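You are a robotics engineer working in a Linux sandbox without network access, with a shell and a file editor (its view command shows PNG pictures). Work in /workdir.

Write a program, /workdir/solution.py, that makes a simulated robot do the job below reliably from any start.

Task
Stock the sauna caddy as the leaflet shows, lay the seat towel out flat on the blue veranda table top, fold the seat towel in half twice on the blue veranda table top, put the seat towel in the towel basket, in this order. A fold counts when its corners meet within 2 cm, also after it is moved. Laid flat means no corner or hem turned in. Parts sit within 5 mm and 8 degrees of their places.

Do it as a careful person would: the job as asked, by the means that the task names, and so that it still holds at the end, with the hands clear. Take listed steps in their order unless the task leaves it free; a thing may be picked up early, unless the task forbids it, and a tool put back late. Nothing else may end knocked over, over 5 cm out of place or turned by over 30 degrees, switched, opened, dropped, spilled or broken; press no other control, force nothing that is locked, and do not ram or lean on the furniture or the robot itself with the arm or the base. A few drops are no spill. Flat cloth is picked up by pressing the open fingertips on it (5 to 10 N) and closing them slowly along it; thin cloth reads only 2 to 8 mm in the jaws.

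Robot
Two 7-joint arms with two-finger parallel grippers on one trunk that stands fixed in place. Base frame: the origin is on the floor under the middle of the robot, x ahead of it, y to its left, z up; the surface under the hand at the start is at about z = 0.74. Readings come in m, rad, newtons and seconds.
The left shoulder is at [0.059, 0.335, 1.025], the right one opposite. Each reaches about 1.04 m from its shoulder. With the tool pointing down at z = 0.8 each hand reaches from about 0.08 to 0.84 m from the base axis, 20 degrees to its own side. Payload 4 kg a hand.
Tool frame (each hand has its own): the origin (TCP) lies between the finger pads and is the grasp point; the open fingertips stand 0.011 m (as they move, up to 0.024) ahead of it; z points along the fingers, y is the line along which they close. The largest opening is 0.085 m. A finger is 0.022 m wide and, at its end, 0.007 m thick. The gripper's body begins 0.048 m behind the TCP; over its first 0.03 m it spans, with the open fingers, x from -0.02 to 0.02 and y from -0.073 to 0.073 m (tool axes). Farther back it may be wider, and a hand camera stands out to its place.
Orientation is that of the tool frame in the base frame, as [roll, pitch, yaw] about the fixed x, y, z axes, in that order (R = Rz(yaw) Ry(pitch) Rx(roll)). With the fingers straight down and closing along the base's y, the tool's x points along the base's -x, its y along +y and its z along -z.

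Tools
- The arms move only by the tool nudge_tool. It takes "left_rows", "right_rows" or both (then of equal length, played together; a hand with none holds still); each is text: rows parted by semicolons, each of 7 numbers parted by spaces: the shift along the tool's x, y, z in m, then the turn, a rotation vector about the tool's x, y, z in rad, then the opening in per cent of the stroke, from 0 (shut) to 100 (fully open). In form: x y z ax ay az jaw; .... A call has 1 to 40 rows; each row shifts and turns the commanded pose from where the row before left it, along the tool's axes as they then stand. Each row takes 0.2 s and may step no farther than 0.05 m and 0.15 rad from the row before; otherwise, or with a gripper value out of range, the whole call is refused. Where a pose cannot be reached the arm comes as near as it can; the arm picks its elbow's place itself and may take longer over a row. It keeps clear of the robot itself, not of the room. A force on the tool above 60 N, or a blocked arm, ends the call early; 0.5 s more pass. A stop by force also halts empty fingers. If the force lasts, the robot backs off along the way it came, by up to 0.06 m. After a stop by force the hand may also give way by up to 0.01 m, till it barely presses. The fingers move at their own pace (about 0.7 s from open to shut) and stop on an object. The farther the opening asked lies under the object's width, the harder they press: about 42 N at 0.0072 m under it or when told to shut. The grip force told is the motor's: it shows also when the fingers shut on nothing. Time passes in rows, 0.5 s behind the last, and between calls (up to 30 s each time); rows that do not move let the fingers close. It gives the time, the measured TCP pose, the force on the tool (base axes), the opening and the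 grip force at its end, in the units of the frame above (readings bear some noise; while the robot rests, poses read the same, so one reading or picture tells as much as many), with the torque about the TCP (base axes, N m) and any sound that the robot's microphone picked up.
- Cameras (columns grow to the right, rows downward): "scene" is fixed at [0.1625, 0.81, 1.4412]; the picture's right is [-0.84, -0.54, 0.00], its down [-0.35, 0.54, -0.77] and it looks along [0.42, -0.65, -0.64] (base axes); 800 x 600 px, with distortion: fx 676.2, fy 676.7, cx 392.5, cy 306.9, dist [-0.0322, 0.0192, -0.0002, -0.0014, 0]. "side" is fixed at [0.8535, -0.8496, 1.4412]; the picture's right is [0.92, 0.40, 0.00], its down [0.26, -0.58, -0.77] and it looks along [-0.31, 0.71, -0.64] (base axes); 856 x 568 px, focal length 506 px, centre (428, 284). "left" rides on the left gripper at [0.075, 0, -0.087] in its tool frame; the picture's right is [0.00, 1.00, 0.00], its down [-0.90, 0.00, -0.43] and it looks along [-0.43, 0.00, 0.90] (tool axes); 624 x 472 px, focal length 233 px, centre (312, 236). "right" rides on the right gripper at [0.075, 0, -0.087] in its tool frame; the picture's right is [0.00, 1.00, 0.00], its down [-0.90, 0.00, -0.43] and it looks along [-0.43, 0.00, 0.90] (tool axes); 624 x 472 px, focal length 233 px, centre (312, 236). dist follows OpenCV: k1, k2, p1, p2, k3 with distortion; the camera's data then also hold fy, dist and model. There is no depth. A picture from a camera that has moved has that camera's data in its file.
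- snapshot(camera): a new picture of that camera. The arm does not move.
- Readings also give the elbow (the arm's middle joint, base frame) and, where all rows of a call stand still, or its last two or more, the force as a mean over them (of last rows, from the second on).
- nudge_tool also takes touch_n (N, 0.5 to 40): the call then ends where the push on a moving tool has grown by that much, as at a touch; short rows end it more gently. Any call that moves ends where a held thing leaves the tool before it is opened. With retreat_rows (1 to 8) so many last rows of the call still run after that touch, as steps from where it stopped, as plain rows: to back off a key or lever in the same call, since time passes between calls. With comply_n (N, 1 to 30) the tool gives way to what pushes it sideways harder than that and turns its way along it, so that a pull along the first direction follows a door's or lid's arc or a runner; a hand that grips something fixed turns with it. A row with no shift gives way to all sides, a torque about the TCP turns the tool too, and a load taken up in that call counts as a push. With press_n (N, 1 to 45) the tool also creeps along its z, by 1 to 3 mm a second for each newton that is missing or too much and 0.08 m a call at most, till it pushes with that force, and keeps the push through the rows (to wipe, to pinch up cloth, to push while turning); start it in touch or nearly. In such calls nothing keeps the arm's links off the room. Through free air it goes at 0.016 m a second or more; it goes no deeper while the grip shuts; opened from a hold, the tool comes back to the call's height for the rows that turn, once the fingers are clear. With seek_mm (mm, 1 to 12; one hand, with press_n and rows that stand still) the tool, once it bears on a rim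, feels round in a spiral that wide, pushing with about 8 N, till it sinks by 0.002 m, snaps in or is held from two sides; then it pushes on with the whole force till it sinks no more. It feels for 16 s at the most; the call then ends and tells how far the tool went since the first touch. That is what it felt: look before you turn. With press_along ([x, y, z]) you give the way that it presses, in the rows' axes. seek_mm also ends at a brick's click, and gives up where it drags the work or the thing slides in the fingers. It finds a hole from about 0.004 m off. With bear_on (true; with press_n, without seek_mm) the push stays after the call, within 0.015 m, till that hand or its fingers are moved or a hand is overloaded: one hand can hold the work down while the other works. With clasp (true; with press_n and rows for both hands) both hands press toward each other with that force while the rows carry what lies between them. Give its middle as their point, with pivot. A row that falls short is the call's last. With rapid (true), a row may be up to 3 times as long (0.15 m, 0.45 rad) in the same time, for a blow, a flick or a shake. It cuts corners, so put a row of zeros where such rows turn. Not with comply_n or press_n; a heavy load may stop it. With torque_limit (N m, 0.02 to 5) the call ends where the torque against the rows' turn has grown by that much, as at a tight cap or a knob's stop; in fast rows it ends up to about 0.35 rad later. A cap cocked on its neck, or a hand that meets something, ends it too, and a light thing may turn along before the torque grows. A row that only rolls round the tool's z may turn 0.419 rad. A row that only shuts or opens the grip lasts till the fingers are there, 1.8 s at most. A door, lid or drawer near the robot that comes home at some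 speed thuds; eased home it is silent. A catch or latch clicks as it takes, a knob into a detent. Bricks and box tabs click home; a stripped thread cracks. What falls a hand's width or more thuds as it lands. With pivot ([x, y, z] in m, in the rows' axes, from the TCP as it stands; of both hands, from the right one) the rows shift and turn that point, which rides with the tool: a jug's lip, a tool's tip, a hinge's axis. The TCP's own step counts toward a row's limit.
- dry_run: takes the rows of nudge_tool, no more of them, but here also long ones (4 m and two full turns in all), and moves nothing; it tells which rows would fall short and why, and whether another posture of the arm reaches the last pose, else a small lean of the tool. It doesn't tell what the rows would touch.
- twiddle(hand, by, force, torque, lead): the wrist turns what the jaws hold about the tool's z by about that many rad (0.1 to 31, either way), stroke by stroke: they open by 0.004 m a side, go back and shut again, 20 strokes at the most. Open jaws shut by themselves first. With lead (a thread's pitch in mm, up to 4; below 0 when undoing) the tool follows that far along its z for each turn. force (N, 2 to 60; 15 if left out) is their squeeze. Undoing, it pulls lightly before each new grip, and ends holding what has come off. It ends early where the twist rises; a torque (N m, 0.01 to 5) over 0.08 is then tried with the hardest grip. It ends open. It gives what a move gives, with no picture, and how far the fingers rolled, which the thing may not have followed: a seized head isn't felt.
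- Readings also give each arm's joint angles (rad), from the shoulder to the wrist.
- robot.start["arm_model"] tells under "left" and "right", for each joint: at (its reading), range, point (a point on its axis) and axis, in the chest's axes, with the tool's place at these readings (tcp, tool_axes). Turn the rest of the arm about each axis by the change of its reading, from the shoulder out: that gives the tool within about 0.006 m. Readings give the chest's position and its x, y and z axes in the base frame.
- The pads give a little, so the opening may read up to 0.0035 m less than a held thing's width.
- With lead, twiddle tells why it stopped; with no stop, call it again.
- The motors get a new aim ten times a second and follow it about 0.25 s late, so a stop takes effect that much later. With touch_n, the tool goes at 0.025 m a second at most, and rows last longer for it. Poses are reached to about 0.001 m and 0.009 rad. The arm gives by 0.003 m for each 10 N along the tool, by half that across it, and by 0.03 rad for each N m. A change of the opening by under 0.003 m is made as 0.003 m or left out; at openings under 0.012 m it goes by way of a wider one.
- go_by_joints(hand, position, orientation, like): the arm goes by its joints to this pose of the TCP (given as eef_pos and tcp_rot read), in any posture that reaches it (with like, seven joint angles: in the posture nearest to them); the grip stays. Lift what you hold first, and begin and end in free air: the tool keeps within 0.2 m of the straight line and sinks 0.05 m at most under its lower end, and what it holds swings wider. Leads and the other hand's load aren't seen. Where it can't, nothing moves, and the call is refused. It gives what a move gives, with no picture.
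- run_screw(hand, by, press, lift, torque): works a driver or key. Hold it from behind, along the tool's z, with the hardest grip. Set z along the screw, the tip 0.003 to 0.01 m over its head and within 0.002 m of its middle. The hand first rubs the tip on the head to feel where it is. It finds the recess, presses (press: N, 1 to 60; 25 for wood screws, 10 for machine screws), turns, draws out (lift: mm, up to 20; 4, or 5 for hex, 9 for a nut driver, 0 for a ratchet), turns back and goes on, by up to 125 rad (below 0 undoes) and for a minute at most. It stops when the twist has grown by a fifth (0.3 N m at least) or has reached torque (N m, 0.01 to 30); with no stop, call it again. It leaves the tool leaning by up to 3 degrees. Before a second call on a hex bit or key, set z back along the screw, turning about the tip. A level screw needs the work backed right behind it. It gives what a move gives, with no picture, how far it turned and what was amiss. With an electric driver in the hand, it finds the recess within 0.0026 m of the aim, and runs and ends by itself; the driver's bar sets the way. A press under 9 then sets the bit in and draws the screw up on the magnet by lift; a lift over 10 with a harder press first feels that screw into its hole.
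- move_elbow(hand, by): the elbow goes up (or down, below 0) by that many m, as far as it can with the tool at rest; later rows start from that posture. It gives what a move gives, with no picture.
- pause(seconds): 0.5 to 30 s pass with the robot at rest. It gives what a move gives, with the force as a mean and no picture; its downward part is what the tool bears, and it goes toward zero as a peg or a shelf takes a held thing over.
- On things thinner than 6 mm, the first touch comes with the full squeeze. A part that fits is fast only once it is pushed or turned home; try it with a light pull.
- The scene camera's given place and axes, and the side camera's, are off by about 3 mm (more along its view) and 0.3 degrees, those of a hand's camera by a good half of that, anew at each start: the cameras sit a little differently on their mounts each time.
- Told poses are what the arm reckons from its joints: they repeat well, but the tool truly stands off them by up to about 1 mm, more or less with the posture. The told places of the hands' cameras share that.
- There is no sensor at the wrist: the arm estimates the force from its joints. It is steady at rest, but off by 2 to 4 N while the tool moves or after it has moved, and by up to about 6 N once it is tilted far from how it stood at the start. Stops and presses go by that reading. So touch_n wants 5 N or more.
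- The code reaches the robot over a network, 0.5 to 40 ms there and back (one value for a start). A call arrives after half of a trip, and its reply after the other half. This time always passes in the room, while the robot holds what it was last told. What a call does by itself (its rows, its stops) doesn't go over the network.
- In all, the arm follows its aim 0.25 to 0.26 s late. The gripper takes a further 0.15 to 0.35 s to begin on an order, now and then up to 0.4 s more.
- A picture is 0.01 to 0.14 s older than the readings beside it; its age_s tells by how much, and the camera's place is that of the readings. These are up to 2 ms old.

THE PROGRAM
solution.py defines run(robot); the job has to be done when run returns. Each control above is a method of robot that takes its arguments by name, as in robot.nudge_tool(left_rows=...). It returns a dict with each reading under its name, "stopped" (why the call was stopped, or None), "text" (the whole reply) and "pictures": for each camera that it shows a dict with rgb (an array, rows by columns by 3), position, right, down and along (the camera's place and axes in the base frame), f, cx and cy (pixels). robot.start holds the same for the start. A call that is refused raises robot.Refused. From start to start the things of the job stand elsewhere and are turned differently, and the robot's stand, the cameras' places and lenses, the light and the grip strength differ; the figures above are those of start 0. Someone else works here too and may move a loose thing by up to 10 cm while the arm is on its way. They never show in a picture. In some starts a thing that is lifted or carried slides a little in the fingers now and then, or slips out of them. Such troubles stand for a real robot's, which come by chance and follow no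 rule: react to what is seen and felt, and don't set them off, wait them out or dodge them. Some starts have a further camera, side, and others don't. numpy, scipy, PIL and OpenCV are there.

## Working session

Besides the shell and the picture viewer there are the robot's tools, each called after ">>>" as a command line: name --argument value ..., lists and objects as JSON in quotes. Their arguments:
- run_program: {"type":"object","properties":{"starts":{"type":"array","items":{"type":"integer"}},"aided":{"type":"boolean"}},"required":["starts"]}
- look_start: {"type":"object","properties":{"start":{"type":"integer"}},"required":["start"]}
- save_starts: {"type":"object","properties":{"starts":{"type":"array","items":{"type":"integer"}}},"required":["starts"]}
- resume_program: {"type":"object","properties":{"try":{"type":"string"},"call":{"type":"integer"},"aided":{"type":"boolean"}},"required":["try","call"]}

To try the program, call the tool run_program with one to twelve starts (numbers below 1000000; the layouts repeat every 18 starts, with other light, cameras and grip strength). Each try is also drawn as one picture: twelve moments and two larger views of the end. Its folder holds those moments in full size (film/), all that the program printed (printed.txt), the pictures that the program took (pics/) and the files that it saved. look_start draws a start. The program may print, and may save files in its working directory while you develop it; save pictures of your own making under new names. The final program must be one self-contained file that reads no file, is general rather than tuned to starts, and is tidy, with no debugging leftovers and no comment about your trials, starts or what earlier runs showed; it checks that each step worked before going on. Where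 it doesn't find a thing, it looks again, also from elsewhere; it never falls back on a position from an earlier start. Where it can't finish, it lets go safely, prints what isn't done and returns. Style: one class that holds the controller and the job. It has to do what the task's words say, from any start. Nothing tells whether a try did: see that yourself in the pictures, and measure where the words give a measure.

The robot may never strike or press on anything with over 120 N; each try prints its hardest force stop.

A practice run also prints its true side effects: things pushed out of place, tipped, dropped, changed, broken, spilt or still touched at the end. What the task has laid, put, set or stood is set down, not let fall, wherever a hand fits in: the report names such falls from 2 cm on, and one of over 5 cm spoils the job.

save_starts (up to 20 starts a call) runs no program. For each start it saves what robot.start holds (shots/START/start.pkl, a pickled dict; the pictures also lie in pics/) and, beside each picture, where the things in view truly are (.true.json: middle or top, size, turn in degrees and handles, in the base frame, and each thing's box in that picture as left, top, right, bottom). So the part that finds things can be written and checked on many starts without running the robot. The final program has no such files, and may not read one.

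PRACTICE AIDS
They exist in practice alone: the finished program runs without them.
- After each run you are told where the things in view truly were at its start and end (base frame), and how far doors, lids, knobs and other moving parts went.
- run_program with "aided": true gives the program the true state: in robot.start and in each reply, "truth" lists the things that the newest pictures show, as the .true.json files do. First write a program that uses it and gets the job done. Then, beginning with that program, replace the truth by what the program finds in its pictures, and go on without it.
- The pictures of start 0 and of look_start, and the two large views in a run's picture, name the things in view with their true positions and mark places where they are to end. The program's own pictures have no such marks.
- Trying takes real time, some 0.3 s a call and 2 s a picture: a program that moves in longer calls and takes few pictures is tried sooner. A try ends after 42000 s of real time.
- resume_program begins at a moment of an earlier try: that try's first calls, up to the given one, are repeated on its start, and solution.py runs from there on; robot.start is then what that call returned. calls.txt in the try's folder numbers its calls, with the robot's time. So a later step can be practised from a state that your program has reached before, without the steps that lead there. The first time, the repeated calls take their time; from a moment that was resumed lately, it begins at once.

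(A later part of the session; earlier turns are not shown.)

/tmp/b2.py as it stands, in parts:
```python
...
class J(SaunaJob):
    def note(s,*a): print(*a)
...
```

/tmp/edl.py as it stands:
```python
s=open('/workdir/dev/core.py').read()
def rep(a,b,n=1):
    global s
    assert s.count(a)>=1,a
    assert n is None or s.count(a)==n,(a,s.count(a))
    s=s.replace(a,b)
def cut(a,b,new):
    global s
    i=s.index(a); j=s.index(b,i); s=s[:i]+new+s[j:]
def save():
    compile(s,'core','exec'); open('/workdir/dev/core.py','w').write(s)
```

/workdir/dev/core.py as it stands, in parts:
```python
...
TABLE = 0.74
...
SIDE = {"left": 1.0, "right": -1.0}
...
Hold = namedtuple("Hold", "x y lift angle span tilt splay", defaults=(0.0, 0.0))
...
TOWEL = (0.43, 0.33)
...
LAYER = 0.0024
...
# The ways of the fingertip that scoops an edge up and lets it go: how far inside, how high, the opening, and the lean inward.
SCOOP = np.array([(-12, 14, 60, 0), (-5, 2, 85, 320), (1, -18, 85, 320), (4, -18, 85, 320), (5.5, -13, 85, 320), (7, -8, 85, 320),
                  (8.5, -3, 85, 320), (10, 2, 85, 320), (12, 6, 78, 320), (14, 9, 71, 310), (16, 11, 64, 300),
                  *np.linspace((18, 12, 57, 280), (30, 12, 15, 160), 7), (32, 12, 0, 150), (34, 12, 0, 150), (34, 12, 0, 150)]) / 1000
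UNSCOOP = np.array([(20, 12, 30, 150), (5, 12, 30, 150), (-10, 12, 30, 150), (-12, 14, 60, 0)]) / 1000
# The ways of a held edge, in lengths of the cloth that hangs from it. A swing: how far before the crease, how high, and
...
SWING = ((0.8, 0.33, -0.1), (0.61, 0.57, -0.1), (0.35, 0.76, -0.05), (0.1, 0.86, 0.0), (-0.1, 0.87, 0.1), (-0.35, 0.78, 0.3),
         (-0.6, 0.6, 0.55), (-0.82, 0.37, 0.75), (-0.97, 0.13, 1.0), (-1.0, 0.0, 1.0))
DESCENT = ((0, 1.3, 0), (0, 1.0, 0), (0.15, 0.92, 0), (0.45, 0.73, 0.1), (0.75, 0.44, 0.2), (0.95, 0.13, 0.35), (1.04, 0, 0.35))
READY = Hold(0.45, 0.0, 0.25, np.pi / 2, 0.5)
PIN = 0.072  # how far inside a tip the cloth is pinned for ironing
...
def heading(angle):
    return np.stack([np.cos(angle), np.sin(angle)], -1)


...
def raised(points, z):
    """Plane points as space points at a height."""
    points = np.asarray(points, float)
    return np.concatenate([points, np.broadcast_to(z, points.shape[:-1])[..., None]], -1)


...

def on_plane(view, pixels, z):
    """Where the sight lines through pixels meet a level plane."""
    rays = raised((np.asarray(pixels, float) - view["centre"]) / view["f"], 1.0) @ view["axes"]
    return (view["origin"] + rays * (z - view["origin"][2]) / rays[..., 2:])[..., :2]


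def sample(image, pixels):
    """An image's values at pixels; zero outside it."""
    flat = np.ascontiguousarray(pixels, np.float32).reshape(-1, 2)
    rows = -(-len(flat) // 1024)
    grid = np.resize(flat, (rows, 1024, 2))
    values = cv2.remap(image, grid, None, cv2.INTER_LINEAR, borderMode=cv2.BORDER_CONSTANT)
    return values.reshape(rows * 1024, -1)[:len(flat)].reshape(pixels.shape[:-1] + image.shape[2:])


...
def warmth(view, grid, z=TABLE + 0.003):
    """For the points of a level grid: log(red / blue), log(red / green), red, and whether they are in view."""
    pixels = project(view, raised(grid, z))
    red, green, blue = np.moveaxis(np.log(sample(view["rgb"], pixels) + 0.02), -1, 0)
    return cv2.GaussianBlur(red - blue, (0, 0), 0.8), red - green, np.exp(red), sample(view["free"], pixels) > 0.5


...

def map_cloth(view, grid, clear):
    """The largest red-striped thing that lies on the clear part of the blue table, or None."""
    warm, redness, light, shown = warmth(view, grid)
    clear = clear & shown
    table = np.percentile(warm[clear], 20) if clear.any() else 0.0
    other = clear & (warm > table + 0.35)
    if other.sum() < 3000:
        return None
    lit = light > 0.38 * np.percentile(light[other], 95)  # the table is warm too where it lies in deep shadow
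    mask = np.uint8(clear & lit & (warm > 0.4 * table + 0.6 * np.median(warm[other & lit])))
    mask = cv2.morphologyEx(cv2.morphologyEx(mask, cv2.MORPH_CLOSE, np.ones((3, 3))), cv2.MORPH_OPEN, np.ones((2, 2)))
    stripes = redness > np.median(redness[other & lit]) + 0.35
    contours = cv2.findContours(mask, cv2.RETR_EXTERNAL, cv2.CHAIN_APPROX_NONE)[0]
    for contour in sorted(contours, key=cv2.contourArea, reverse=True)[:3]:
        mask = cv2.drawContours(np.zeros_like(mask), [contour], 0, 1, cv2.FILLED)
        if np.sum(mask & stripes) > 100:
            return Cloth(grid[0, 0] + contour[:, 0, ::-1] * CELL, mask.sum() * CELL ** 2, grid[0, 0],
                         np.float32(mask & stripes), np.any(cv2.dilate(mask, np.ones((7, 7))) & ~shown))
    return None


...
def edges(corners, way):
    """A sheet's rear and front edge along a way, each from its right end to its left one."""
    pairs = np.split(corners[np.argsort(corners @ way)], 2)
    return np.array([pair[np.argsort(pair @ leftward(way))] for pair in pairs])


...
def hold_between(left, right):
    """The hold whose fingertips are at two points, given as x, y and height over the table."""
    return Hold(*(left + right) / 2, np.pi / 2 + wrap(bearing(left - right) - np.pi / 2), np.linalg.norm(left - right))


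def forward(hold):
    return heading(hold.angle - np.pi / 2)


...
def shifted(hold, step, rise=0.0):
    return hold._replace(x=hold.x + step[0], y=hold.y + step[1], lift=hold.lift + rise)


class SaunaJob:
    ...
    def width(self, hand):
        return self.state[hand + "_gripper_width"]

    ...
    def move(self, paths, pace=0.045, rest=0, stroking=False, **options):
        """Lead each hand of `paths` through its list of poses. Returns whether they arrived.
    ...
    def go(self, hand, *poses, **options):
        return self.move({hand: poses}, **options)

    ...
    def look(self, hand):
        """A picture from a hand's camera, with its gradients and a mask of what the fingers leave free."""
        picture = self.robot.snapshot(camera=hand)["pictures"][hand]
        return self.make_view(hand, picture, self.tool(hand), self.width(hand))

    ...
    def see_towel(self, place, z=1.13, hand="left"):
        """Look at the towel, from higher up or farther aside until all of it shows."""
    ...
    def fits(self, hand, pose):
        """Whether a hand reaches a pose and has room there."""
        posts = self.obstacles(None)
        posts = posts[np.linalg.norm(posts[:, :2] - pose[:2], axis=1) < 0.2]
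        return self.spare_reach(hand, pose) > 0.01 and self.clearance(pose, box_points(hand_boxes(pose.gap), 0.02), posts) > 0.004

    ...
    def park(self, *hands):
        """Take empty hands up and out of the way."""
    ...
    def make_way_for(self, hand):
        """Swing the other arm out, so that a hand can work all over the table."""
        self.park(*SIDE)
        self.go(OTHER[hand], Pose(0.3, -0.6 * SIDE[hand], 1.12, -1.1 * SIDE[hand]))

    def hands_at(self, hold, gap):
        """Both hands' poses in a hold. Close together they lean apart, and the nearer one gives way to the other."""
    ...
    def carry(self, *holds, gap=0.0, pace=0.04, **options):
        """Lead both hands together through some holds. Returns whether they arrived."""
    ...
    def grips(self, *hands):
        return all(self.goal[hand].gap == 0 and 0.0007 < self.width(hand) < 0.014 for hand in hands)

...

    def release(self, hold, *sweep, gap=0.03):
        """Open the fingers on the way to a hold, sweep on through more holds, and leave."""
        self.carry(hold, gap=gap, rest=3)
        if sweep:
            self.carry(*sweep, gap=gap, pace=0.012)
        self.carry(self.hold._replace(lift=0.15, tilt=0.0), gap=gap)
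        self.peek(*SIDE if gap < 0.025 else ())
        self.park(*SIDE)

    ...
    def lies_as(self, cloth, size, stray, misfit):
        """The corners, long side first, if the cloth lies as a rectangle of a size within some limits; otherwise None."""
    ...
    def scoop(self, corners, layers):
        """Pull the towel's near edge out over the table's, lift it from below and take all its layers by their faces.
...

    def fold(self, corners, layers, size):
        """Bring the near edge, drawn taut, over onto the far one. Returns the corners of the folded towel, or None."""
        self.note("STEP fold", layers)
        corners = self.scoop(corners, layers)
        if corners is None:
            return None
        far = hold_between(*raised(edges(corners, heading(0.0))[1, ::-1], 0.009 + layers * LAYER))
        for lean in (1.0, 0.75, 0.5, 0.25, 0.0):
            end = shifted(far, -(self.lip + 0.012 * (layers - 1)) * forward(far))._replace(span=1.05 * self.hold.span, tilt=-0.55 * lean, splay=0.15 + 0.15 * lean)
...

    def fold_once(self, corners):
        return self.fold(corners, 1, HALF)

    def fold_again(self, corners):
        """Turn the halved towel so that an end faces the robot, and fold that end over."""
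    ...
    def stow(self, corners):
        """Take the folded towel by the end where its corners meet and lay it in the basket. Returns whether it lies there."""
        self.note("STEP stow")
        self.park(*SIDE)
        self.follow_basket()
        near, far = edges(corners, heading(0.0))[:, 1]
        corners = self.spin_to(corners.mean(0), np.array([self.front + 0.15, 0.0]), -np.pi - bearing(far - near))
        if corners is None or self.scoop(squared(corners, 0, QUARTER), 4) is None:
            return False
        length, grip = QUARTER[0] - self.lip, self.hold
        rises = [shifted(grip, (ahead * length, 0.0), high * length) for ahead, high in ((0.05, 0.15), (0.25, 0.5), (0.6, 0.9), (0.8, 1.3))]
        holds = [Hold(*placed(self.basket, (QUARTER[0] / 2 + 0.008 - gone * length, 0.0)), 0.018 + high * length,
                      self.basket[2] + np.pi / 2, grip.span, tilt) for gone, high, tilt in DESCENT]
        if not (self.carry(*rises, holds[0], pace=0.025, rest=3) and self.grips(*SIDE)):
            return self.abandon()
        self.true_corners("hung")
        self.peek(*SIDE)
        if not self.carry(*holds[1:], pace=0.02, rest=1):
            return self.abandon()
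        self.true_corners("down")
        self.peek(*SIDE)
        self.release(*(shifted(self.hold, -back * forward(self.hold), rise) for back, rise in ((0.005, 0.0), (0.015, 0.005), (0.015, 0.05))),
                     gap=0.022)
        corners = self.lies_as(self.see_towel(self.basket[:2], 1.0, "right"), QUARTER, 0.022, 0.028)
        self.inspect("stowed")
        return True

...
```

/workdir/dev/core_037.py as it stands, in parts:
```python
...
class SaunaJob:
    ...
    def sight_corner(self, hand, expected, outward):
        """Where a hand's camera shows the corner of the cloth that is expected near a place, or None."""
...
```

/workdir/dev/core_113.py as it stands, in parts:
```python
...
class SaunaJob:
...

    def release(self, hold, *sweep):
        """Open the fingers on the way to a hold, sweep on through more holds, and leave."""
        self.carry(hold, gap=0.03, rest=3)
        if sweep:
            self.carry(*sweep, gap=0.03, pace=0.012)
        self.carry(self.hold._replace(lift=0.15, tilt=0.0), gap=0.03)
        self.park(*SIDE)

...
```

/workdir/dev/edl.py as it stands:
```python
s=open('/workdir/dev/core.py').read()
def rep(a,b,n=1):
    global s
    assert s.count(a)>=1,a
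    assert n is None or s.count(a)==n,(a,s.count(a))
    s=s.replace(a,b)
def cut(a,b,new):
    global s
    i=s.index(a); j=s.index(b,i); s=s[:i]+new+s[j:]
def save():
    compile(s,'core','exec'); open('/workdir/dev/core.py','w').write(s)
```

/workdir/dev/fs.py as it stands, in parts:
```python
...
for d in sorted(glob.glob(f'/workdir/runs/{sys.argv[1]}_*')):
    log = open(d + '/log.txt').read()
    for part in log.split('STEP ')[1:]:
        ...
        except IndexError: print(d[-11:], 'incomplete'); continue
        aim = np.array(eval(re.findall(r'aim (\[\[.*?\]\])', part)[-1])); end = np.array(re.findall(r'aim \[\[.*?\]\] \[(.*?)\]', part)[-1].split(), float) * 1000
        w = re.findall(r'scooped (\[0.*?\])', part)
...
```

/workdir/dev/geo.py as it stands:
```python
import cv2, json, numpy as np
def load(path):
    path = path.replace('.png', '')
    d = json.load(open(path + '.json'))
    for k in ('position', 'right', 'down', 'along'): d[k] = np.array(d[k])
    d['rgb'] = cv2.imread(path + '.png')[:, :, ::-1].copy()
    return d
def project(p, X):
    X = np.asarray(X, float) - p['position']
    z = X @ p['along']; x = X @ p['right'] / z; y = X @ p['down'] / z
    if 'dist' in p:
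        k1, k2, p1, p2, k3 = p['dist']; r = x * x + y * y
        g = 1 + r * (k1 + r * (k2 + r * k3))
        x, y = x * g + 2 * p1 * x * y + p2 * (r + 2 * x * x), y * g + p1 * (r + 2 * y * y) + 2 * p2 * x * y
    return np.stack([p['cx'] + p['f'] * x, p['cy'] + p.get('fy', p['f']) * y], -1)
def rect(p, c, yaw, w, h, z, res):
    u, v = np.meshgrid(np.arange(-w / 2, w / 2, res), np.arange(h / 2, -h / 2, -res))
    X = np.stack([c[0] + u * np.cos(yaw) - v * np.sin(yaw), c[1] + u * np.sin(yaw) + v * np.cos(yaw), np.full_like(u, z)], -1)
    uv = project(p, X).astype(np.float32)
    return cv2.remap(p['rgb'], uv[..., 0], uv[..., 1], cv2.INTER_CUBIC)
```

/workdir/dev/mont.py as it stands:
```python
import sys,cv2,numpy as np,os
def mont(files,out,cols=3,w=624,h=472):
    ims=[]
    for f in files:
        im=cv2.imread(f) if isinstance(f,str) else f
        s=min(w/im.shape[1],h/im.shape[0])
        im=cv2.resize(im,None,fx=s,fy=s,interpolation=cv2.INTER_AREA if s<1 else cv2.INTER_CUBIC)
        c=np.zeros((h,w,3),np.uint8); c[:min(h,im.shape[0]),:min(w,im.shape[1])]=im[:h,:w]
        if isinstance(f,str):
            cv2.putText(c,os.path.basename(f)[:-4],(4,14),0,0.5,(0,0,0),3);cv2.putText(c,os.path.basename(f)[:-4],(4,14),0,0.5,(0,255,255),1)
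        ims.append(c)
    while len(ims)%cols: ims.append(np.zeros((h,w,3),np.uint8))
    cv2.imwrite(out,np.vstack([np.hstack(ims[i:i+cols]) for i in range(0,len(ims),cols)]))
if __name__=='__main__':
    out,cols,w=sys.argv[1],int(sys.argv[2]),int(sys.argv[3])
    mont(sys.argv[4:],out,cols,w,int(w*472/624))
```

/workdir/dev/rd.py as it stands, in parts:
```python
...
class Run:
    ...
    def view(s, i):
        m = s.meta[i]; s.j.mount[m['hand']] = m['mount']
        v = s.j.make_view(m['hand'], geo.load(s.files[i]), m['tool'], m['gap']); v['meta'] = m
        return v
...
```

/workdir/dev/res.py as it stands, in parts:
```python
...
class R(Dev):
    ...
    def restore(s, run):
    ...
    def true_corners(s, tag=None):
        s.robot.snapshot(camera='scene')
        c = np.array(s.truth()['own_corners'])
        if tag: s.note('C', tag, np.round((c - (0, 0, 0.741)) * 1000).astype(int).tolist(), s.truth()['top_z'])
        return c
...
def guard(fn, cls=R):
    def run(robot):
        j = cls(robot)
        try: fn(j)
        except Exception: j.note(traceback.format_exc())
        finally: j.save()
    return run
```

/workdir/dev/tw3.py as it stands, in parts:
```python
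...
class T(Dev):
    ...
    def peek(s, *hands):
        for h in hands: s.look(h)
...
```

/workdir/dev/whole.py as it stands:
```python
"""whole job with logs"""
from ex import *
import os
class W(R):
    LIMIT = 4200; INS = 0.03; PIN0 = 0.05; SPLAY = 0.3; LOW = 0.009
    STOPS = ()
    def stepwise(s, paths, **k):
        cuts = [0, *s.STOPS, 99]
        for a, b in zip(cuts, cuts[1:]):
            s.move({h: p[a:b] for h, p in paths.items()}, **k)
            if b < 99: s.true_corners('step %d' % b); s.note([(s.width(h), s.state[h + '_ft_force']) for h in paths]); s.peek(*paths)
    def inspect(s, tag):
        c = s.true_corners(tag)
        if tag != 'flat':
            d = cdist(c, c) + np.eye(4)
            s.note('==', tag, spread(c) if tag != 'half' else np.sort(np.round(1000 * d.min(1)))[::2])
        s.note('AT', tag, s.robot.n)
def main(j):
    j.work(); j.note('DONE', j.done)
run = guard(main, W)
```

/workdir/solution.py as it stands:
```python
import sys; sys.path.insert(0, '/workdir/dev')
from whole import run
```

```bash
cd /workdir/dev; cat > e_.py <<'EOF'
from edl import *
cut('def on_plane(view', 'def sample(image', '')
rep('''def map_cloth(view, grid, clear):''', '''def sight_corner(view, corner, side, z):
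    """Where the far edge and a side edge (1 left, -1 right) of cloth meet, near an expected corner."""
    across = np.arange(-0.03, 0.0301, 0.001)
    ways = np.array([(1.0, 0.0), (0.0, side)])
    for outward, along in (ways, ways[::-1], ways):
        warm = warmth(view, corner + across[:, None] * outward - np.arange(0.012, 0.04, 0.002)[:, None, None] * along, z)[0]
        table = np.median(warm[:, -4:])
        cloth = np.cumsum((warm > table + 0.5 * max(np.percentile(warm[:, :8], 30) - table, 0.4))[:, ::-1], axis=1) > 0
        corner = corner + (across[0] + 0.001 * np.median(cloth.sum(1) - 0.5)) * outward
    return corner


def map_cloth(view, grid, clear):''')
save()
EOF
python3 e_.py; cat > sc.py <<'EOF'
from rd import *
import re
for which in '21':
  for d in sorted(glob.glob('/workdir/runs/%s_*' % sys.argv[1])):
    r = Run(d); log = open(d + '/log.txt').read()
    for part in log.split('STEP ')[1:]:
        if not part.startswith('fold ' + which): continue
        v, c = re.findall(r'\[\d+ v(-?\d+) [^\]]*\] C over (\[\[.*?\]\])', part)[0]; c = np.array(eval(c)); c = c[np.argsort(c[:, 2])[:2]]; c = c[np.argsort(-c[:, 1])]
        aim = edges(np.array(eval(re.findall(r'aim (\[\[.*?\]\])', part)[-1])) / 1000, heading(0.))[1][::-1]
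        got = [sight_corner(r.view(int(v) + 1 + k), aim[k], 1 - 2 * k, TABLE + int(which) * LAYER) for k in (0, 1)]
        f = lambda x: str(np.round(x).astype(int).tolist()).replace(' ', '')
        print(which, d[-2:], 'seen-aim', f(1000 * (got - aim)), 'true-seen', f(c[:, :2] - 1000 * np.array(got if which == '1' else got[0])), 'z', c[:, 2])
EOF
python3 sc.py 127
```

```text
2 72 seen-aim [[-4,-6],[-1,-6]] true-seen [[-2,-1],[-5,-6]] z [1 0]
2 73 seen-aim [[1,-2],[5,-2]] true-seen [[-1,0],[1,-12]] z [10  0]
2 75 seen-aim [[3,7],[7,-6]] true-seen [[-4,-2],[6,-42]] z [0 0]
2 77 seen-aim [[5,-12],[-1,-16]] true-seen [[-11,-2],[-3,-3]] z [0 9]
2 78 seen-aim [[-1,-2],[-1,-6]] true-seen [[1,0],[-2,-4]] z [2 0]
2 80 seen-aim [[2,-3],[4,-6]] true-seen [[-4,2],[-2,-2]] z [10 10]
2 81 seen-aim [[4,-1],[2,-6]] true-seen [[-1,-4],[-8,-4]] z [ 0 14]
2 84 seen-aim [[-1,-5],[2,6]] true-seen [[2,-11],[-3,-31]] z [ 0 12]
2 84 seen-aim [[-1,-11],[0,-14]] true-seen [[-2,-3],[-1,-3]] z [10 16]
2 87 seen-aim [[-6,0],[-5,4]] true-seen [[-5,-1],[-5,-14]] z [10  9]
2 88 seen-aim [[-13,5],[-13,2]] true-seen [[-6,-2],[0,-8]] z [1 2]
1 72 seen-aim [[-1,-8],[3,-3]] true-seen [[0,8],[0,2]] z [2 1]
1 73 seen-aim [[-1,-3],[0,-3]] true-seen [[-1,0],[0,0]] z [0 0]
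1 75 seen-aim [[-6,-14],[-12,-5]] true-seen [[-2,10],[-2,0]] z [4 0]
1 77 seen-aim [[-2,2],[11,2]] true-seen [[0,-2],[-6,4]] z [9 0]
1 78 seen-aim [[3,2],[1,-5]] true-seen [[1,-2],[2,2]] z [7 2]
1 80 seen-aim [[-6,-2],[0,1]] true-seen [[0,1],[-6,4]] z [ 0 14]
1 81 seen-aim [[-3,-12],[7,1]] true-seen [[-1,10],[0,0]] z [4 0]
1 84 seen-aim [[-1,-16],[-15,-1]] true-seen [[1,0],[-8,-12]] z [0 0]
1 84 seen-aim [[4,-8],[-1,-3]] true-seen [[0,4],[-4,8]] z [ 0 17]
1 87 seen-aim [[10,-8],[-1,-4]] true-seen [[0,10],[-8,10]] z [ 1 11]
1 88 seen-aim [[4,3],[3,-7]] true-seen [[0,-4],[0,1]] z [2 2]
```

```bash
cd /workdir/dev; cat > e_.py <<'EOF'
from edl import *
cut('SCOOP = np.array(', 'UNSCOOP', '''SCOOP = np.array([(-12, 14, 60, 0), (-5, 2, 85, 320), (1, -18, 85, 320), (4, -18, 85, 320), (5.5, -13, 85, 320), (7, -8, 85, 320),
                  (8.5, -3, 85, 320), (10, 2, 85, 320), *np.linspace((12, 7, 78, 320), (21, 8, 0, 320), 12), (21, 8, 0, 320)]) / 1000
''')
rep('UNSCOOP = np.array([(20, 12, 30, 150), (5, 12, 30, 150), (-10, 12, 30, 150), (-12, 14, 60, 0)]) / 1000',
    'UNSCOOP = np.array([(12, 8, 30, 320), (0, 8, 30, 200), (-12, 8, 30, 150), (-12, 14, 60, 0)]) / 1000')
rep('''READY = Hold(''', '''LEAVE = ((0.0, 0.0), (0.012, 0.002), (0.025, 0.007), (0.028, 0.03))  # how far ahead and how high a hand goes as it lets an edge go
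READY = Hold(''')
cut('    def fold(self, corners, layers, size):', '    def fold_once', '''    def let_down(self, way, *hands):
        """Let a scooped edge go, hand after hand, and tip it over along a way. The corners keep their place if theirs is the last."""
        holds = [shifted(self.hold, ahead * way, rise) for ahead, rise in LEAVE]
        for hand in hands:
            poses = [self.hands_at(hold, 0.022)[hand] for hold in holds]
            self.go(hand, poses[0], rest=3)
            self.go(hand, *poses[1:], pace=0.012)
            self.true_corners("let " + hand)
        self.hold = holds[-1]
        self.carry(self.hold._replace(lift=0.15, tilt=0.0), gap=0.022)
        self.peek(*SIDE)
        self.park(*SIDE)

    def fold(self, corners, layers, size):
        """Bring the near edge, drawn taut, over onto the far one. Returns the corners of the folded towel, or None."""
        self.note("STEP fold", layers)
        corners = self.scoop(corners, layers)
        if corners is None:
            return None
        targets = edges(corners, heading(0.0))[1, ::-1]
        far = hold_between(*raised(targets, 0.009 + layers * LAYER))
        for lean in (1.0, 0.75, 0.5, 0.25, 0.0):
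            end = shifted(far, -self.lip * forward(far))._replace(span=1.05 * self.hold.span, tilt=-0.55 * lean, splay=0.15 + 0.15 * lean)
            if all(self.fits(hand, pose) for hand, pose in self.hands_at(shifted(end, (LEAVE[2][0], 0.0), LEAVE[2][1]), 0.022).items()):
                break
        start, flap = np.array(self.hold._replace(span=end.span, splay=0.3)), (end.x - self.hold.x) / 2
        swing = [Hold(*(start + end + before * (start - end)) / 2)._replace(lift=end.lift + high * flap, tilt=tilt * end.tilt)
                 for before, high, tilt in SWING]
        self.note("aim", np.round(1000 * corners).tolist(), np.round(end, 4))
        if not self.carry(*swing[:-3], pace=0.03, rest=2):
            return self.abandon()
        self.true_corners("over")
        slip = np.array([sight_corner(self.look(hand), target, SIDE[hand], TABLE + layers * LAYER) for hand, target in zip(SIDE, targets)]) - targets
        self.note("slip", np.round(1000 * slip).tolist())
        if layers > 1:  # as far as the sheet has slid toward the robot, so much more of it stands between the fingers
            ahead, aside = np.clip((1.8 * (slip[:, 0].mean() - 0.003), slip[0, 1] - 0.002), -0.03, 0.03)
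            swing = [shifted(hold, (ahead, aside))._replace(angle=hold.angle + aside / flap) for hold in swing]
        if not self.carry(*swing[-3:], pace=0.018, rest=1):
            return self.abandon()
        held = self.grips(*SIDE)
        self.note("lean", lean, [self.width(hand) for hand in SIDE], np.round(self.hold, 4))
        self.true_corners("down")
        self.peek(*SIDE)
        self.let_down(forward(far), "right", "left")
        cloth = self.see_towel(np.array([end.x - flap / 2, end.y]), 1.05)
        self.inspect("half" if layers == 1 else "quarter")
        return self.lies_as(cloth, size, 0.02, 0.024) if held else None

''')
cut('''        self.release(*(shifted(self.hold, -back * forward''', '''        corners = self.lies_as(self.see_towel(self.basket''', '''        self.let_down(-0.55 * forward(self.hold), "left", "right")
''')
rep('''        self.peek(*SIDE if gap < 0.025 else ())
''', '')
rep('''    def release(self, hold, *sweep, gap=0.03):''', '''    def release(self, hold, *sweep):''')
cut('''        self.carry(hold, gap=gap, rest=3)''', '''        self.park(*SIDE)

    def abandon''', '''        self.carry(hold, gap=0.03, rest=3)
        if sweep:
            self.carry(*sweep, gap=0.03, pace=0.012)
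        self.carry(self.hold._replace(lift=0.15, tilt=0.0), gap=0.03)
''')
save()
EOF
python3 e_.py; cat > sv.py <<'EOF'
"""scoop variants"""
from whole import *
import core
head = lambda d=18: [(-12, 14, 60, 0), (-5, 2, 85, 320), (1 + .34 * (d - 18), -d, 85, 320), *np.linspace((4 + .34 * (d - 18), -d, 85, 320), (10 + .34 * (d - 18), 2, 85, 320), 5)]
V = dict(E=core.SCOOP * 1000,
    F=head(26) + [*np.linspace((16, 7, 78, 320), (30, 10, 0, 320), 12), (30, 10, 0, 320)],
    D=head() + [(12, 6, 78, 320), (14, 9, 71, 320), *np.linspace((16, 12, 64, 320), (31, 20, 0, 320), 10), (31, 20, 0, 320)],
    G=head() + [*np.linspace((12, 7, 78, 320), (16, 10, 28, 320), 7), *np.linspace((20, 13, 24, 320), (42, 28, 0, 320), 6), (42, 28, 0, 320)])
def scan(j, corners, layers, names):
    for name in names:
        core.SCOOP = np.array(V[name]) / 1000; j.note('VAR', name, layers)
        got = j.scoop(corners, layers)
        if got is None: return corners
        brink = j.hold._replace(x=j.hold.x - core.SCOOP[-1, 0], lift=0)
        def hands(inside, lift, gap, tilt):
            return j.hands_at(shifted(brink, (inside + gap / 2, 0))._replace(lift=lift, tilt=tilt), gap)
        j.move({h: [hands(*step)[h] for step in [(core.SCOOP[-1, 0] - 0.004, core.SCOOP[-1, 1], 0.02, 0.32)] * 3 + list(UNSCOOP)] for h in SIDE}, rest=1, stroking=True)
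        c = j.true_corners('undone'); near = np.sort(c[:, 0])[:2].mean()
        corners = got + (near - got[:, 0].min(), 0)
    core.SCOOP = np.array(V['E']) / 1000
    return corners
def main(j):
    j.restore('113_start58'); j.park(*SIDE)
    corners = j.fold_once(j.lies_as(j.see_towel(j.site), TOWEL, 0.06, 0.06))
    fold = j.fold
    j.fold = lambda corners, layers, size: fold(scan(j, corners, layers, 'EFDG'), layers, size)
    corners = j.fold_again(corners)
    if corners is not None: j.stow(corners)
run = guard(main, W)
EOF
printf "import sys; sys.path.insert(0, '/workdir/dev')\nfrom sv import run\n" > ../solution.py; python3 -c "import sv"; cat ft.py | head -40
```

```text
"""fake run of the folds"""
from fake import *
from whole import W
os.chdir('/tmp')
for run in sys.argv[1:]:
  for turn in (0,):
    j=W(Fake()); j.restore(run); j.TURN=turn
    j.true_corners=lambda *a:0; j.peek=lambda *a:0; j.see_towel=lambda *a:None; j.inspect=lambda t:0; j.follow_basket=lambda:0
    f=round(j.front,3); y=min(j.site[1],.085); Y=-.6*(f-.225)*(j.leaflet[1]<.35)
    shapes=iter([np.array([f+.2325,y])+SQUARE*(.165,.43), np.array([f+.227,Y])+SQUARE*HALF, np.array([f+.3075,Y])+SQUARE*QUARTER, np.array([f+.16,0])+SQUARE*QUARTER, None])
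    j.lies_as=lambda *a:next(shapes)
    mv=j.move; L=[]
    def move(paths,**k):
        g=dict(j.goal); r=mv(paths,**k)
        for leg in zip(*paths.values()):
            n=dict(g,**dict(zip(paths,leg)))
            for t in (.5,1):
                P=[Pose(*(np.array(g[h])*(1-t)+t*np.array(n[h]))) for h in SIDE]
                L.append((j.apart(*P),min(cdist([wrist(P[0])],forearm('right',P[1])).min(),cdist([wrist(P[1])],forearm('left',P[0])).min()),min(j.spare_reach(h,p) for h,p in zip(SIDE,P)),-max(np.linalg.norm(tool_axes(p)[:2,2]) for p in P),min(j.clearance(p,box_points(hand_boxes(p.gap),.015),j.obstacles(None)) if p.z<.85 and p.x>f+.07 else 1 for p in P)))
            g=n
        return r
    j.move=move; c=j.site+SQUARE*(0.33,0.43); out=[]
    for step in (j.fold_once,j.fold_again,j.stow):
        L.clear(); c=step(c); out+=[np.round(1000*np.min(L,0)).astype(int)]
    print(run,f,*out)
```

```bash
cd /workdir/dev; sed -i 's/j.follow_basket=lambda:0/j.follow_basket=lambda:0; j.look=lambda h:None; core.sight_corner=lambda v,c,*a:c/; s/^from whole import W/from whole import W\nimport core/' ft.py; python3 ft.py 113_start58 093_start52 113_start54
```

```text
113_start58 0.274 [ 105  213    1 -626   44] [  27  154   12 -517   32] [  27  173   12 -638    4]
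093_start52 0.226 [  84  166    5 -626   25] [  22  175   12 -341    2] [  20  173   12 -548    4]
113_start54 0.373 [ 166  370   12 -485   24] [  27  116   11 -621   28] [  27  170   12 -793    2]
```

```bash
cd /workdir && cat solution.py && cat dev/sv.py && wc -l dev/core.py && ls dev | head -100
```

```text
import sys; sys.path.insert(0, '/workdir/dev')
from sv import run
"""scoop variants"""
from whole import *
import core
head = lambda d=18: [(-12, 14, 60, 0), (-5, 2, 85, 320), (1 + .34 * (d - 18), -d, 85, 320), *np.linspace((4 + .34 * (d - 18), -d, 85, 320), (10 + .34 * (d - 18), 2, 85, 320), 5)]
V = dict(E=core.SCOOP * 1000,
    F=head(26) + [*np.linspace((16, 7, 78, 320), (30, 10, 0, 320), 12), (30, 10, 0, 320)],
    D=head() + [(12, 6, 78, 320), (14, 9, 71, 320), *np.linspace((16, 12, 64, 320), (31, 20, 0, 320), 10), (31, 20, 0, 320)],
    G=head() + [*np.linspace((12, 7, 78, 320), (16, 10, 28, 320), 7), *np.linspace((20, 13, 24, 320), (42, 28, 0, 320), 6), (42, 28, 0, 320)])
def scan(j, corners, layers, names):
    for name in names:
        core.SCOOP = np.array(V[name]) / 1000; j.note('VAR', name, layers)
        got = j.scoop(corners, layers)
        if got is None: return corners
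        brink = j.hold._replace(x=j.hold.x - core.SCOOP[-1, 0], lift=0)
        def hands(inside, lift, gap, tilt):
            return j.hands_at(shifted(brink, (inside + gap / 2, 0))._replace(lift=lift, tilt=tilt), gap)
        j.move({h: [hands(*step)[h] for step in [(core.SCOOP[-1, 0] - 0.004, core.SCOOP[-1, 1], 0.02, 0.32)] * 3 + list(UNSCOOP)] for h in SIDE}, rest=1, stroking=True)
        c = j.true_corners('undone'); near = np.sort(c[:, 0])[:2].mean()
        corners = got + (near - got[:, 0].min(), 0)
    core.SCOOP = np.array(V['E']) / 1000
    return corners
def main(j):
    j.restore('113_start58'); j.park(*SIDE)
    corners = j.fold_once(j.lies_as(j.see_towel(j.site), TOWEL, 0.06, 0.06))
    fold = j.fold
    j.fold = lambda corners, layers, size: fold(scan(j, corners, layers, 'EFDG'), layers, size)
    corners = j.fold_again(corners)
    if corners is not None: j.stow(corners)
run = guard(main, W)
1687 dev/core.py
__pycache__
air.py
al.py
all.txt
av.py
both.py
build.py
built.py
by.py
c1.py
c2.py
cc.py
core.py
core_012.py
core_032.py
core_037.py
core_040.py
core_051.py
core_053.py
core_078.py
core_083.py
core_084.py
core_089.py
core_092.py
core_093.py
core_094.py
core_100.py
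core_103.py
core_113.py
core_117.py
corn.py
count.txt
cp.py
crop.py
devjob.py
dr.py
e1.py
e_.py
edl.py
ex.py
f2.py
fake.py
fs.py
ft.py
geo.py
hp.py
hp2.py
hv.py
ir1.py
ir10.py
ir11.py
ir12.py
ir13.py
ir14.py
ir15.py
ir16.py
ir17.py
ir18.py
ir2.py
ir3.py
ir4.py
ir5.py
ir6.py
ir7.py
ir8.py
ir9.py
j1.py
j2.py
last.py
layouts.pkl
lays.py
lg
lg.py
lib0.py
mb.py
mont.py
o2.py
part.py
pk.py
ps.py
pt.py
rd.py
res.py
rm.py
rounds.py
sc.py
sc2.py
sidev.py
sim
sp.py
st.py
story.py
sv.py
sw.py
t.py
t1.py
t10.py
t11.py
t12.py
```

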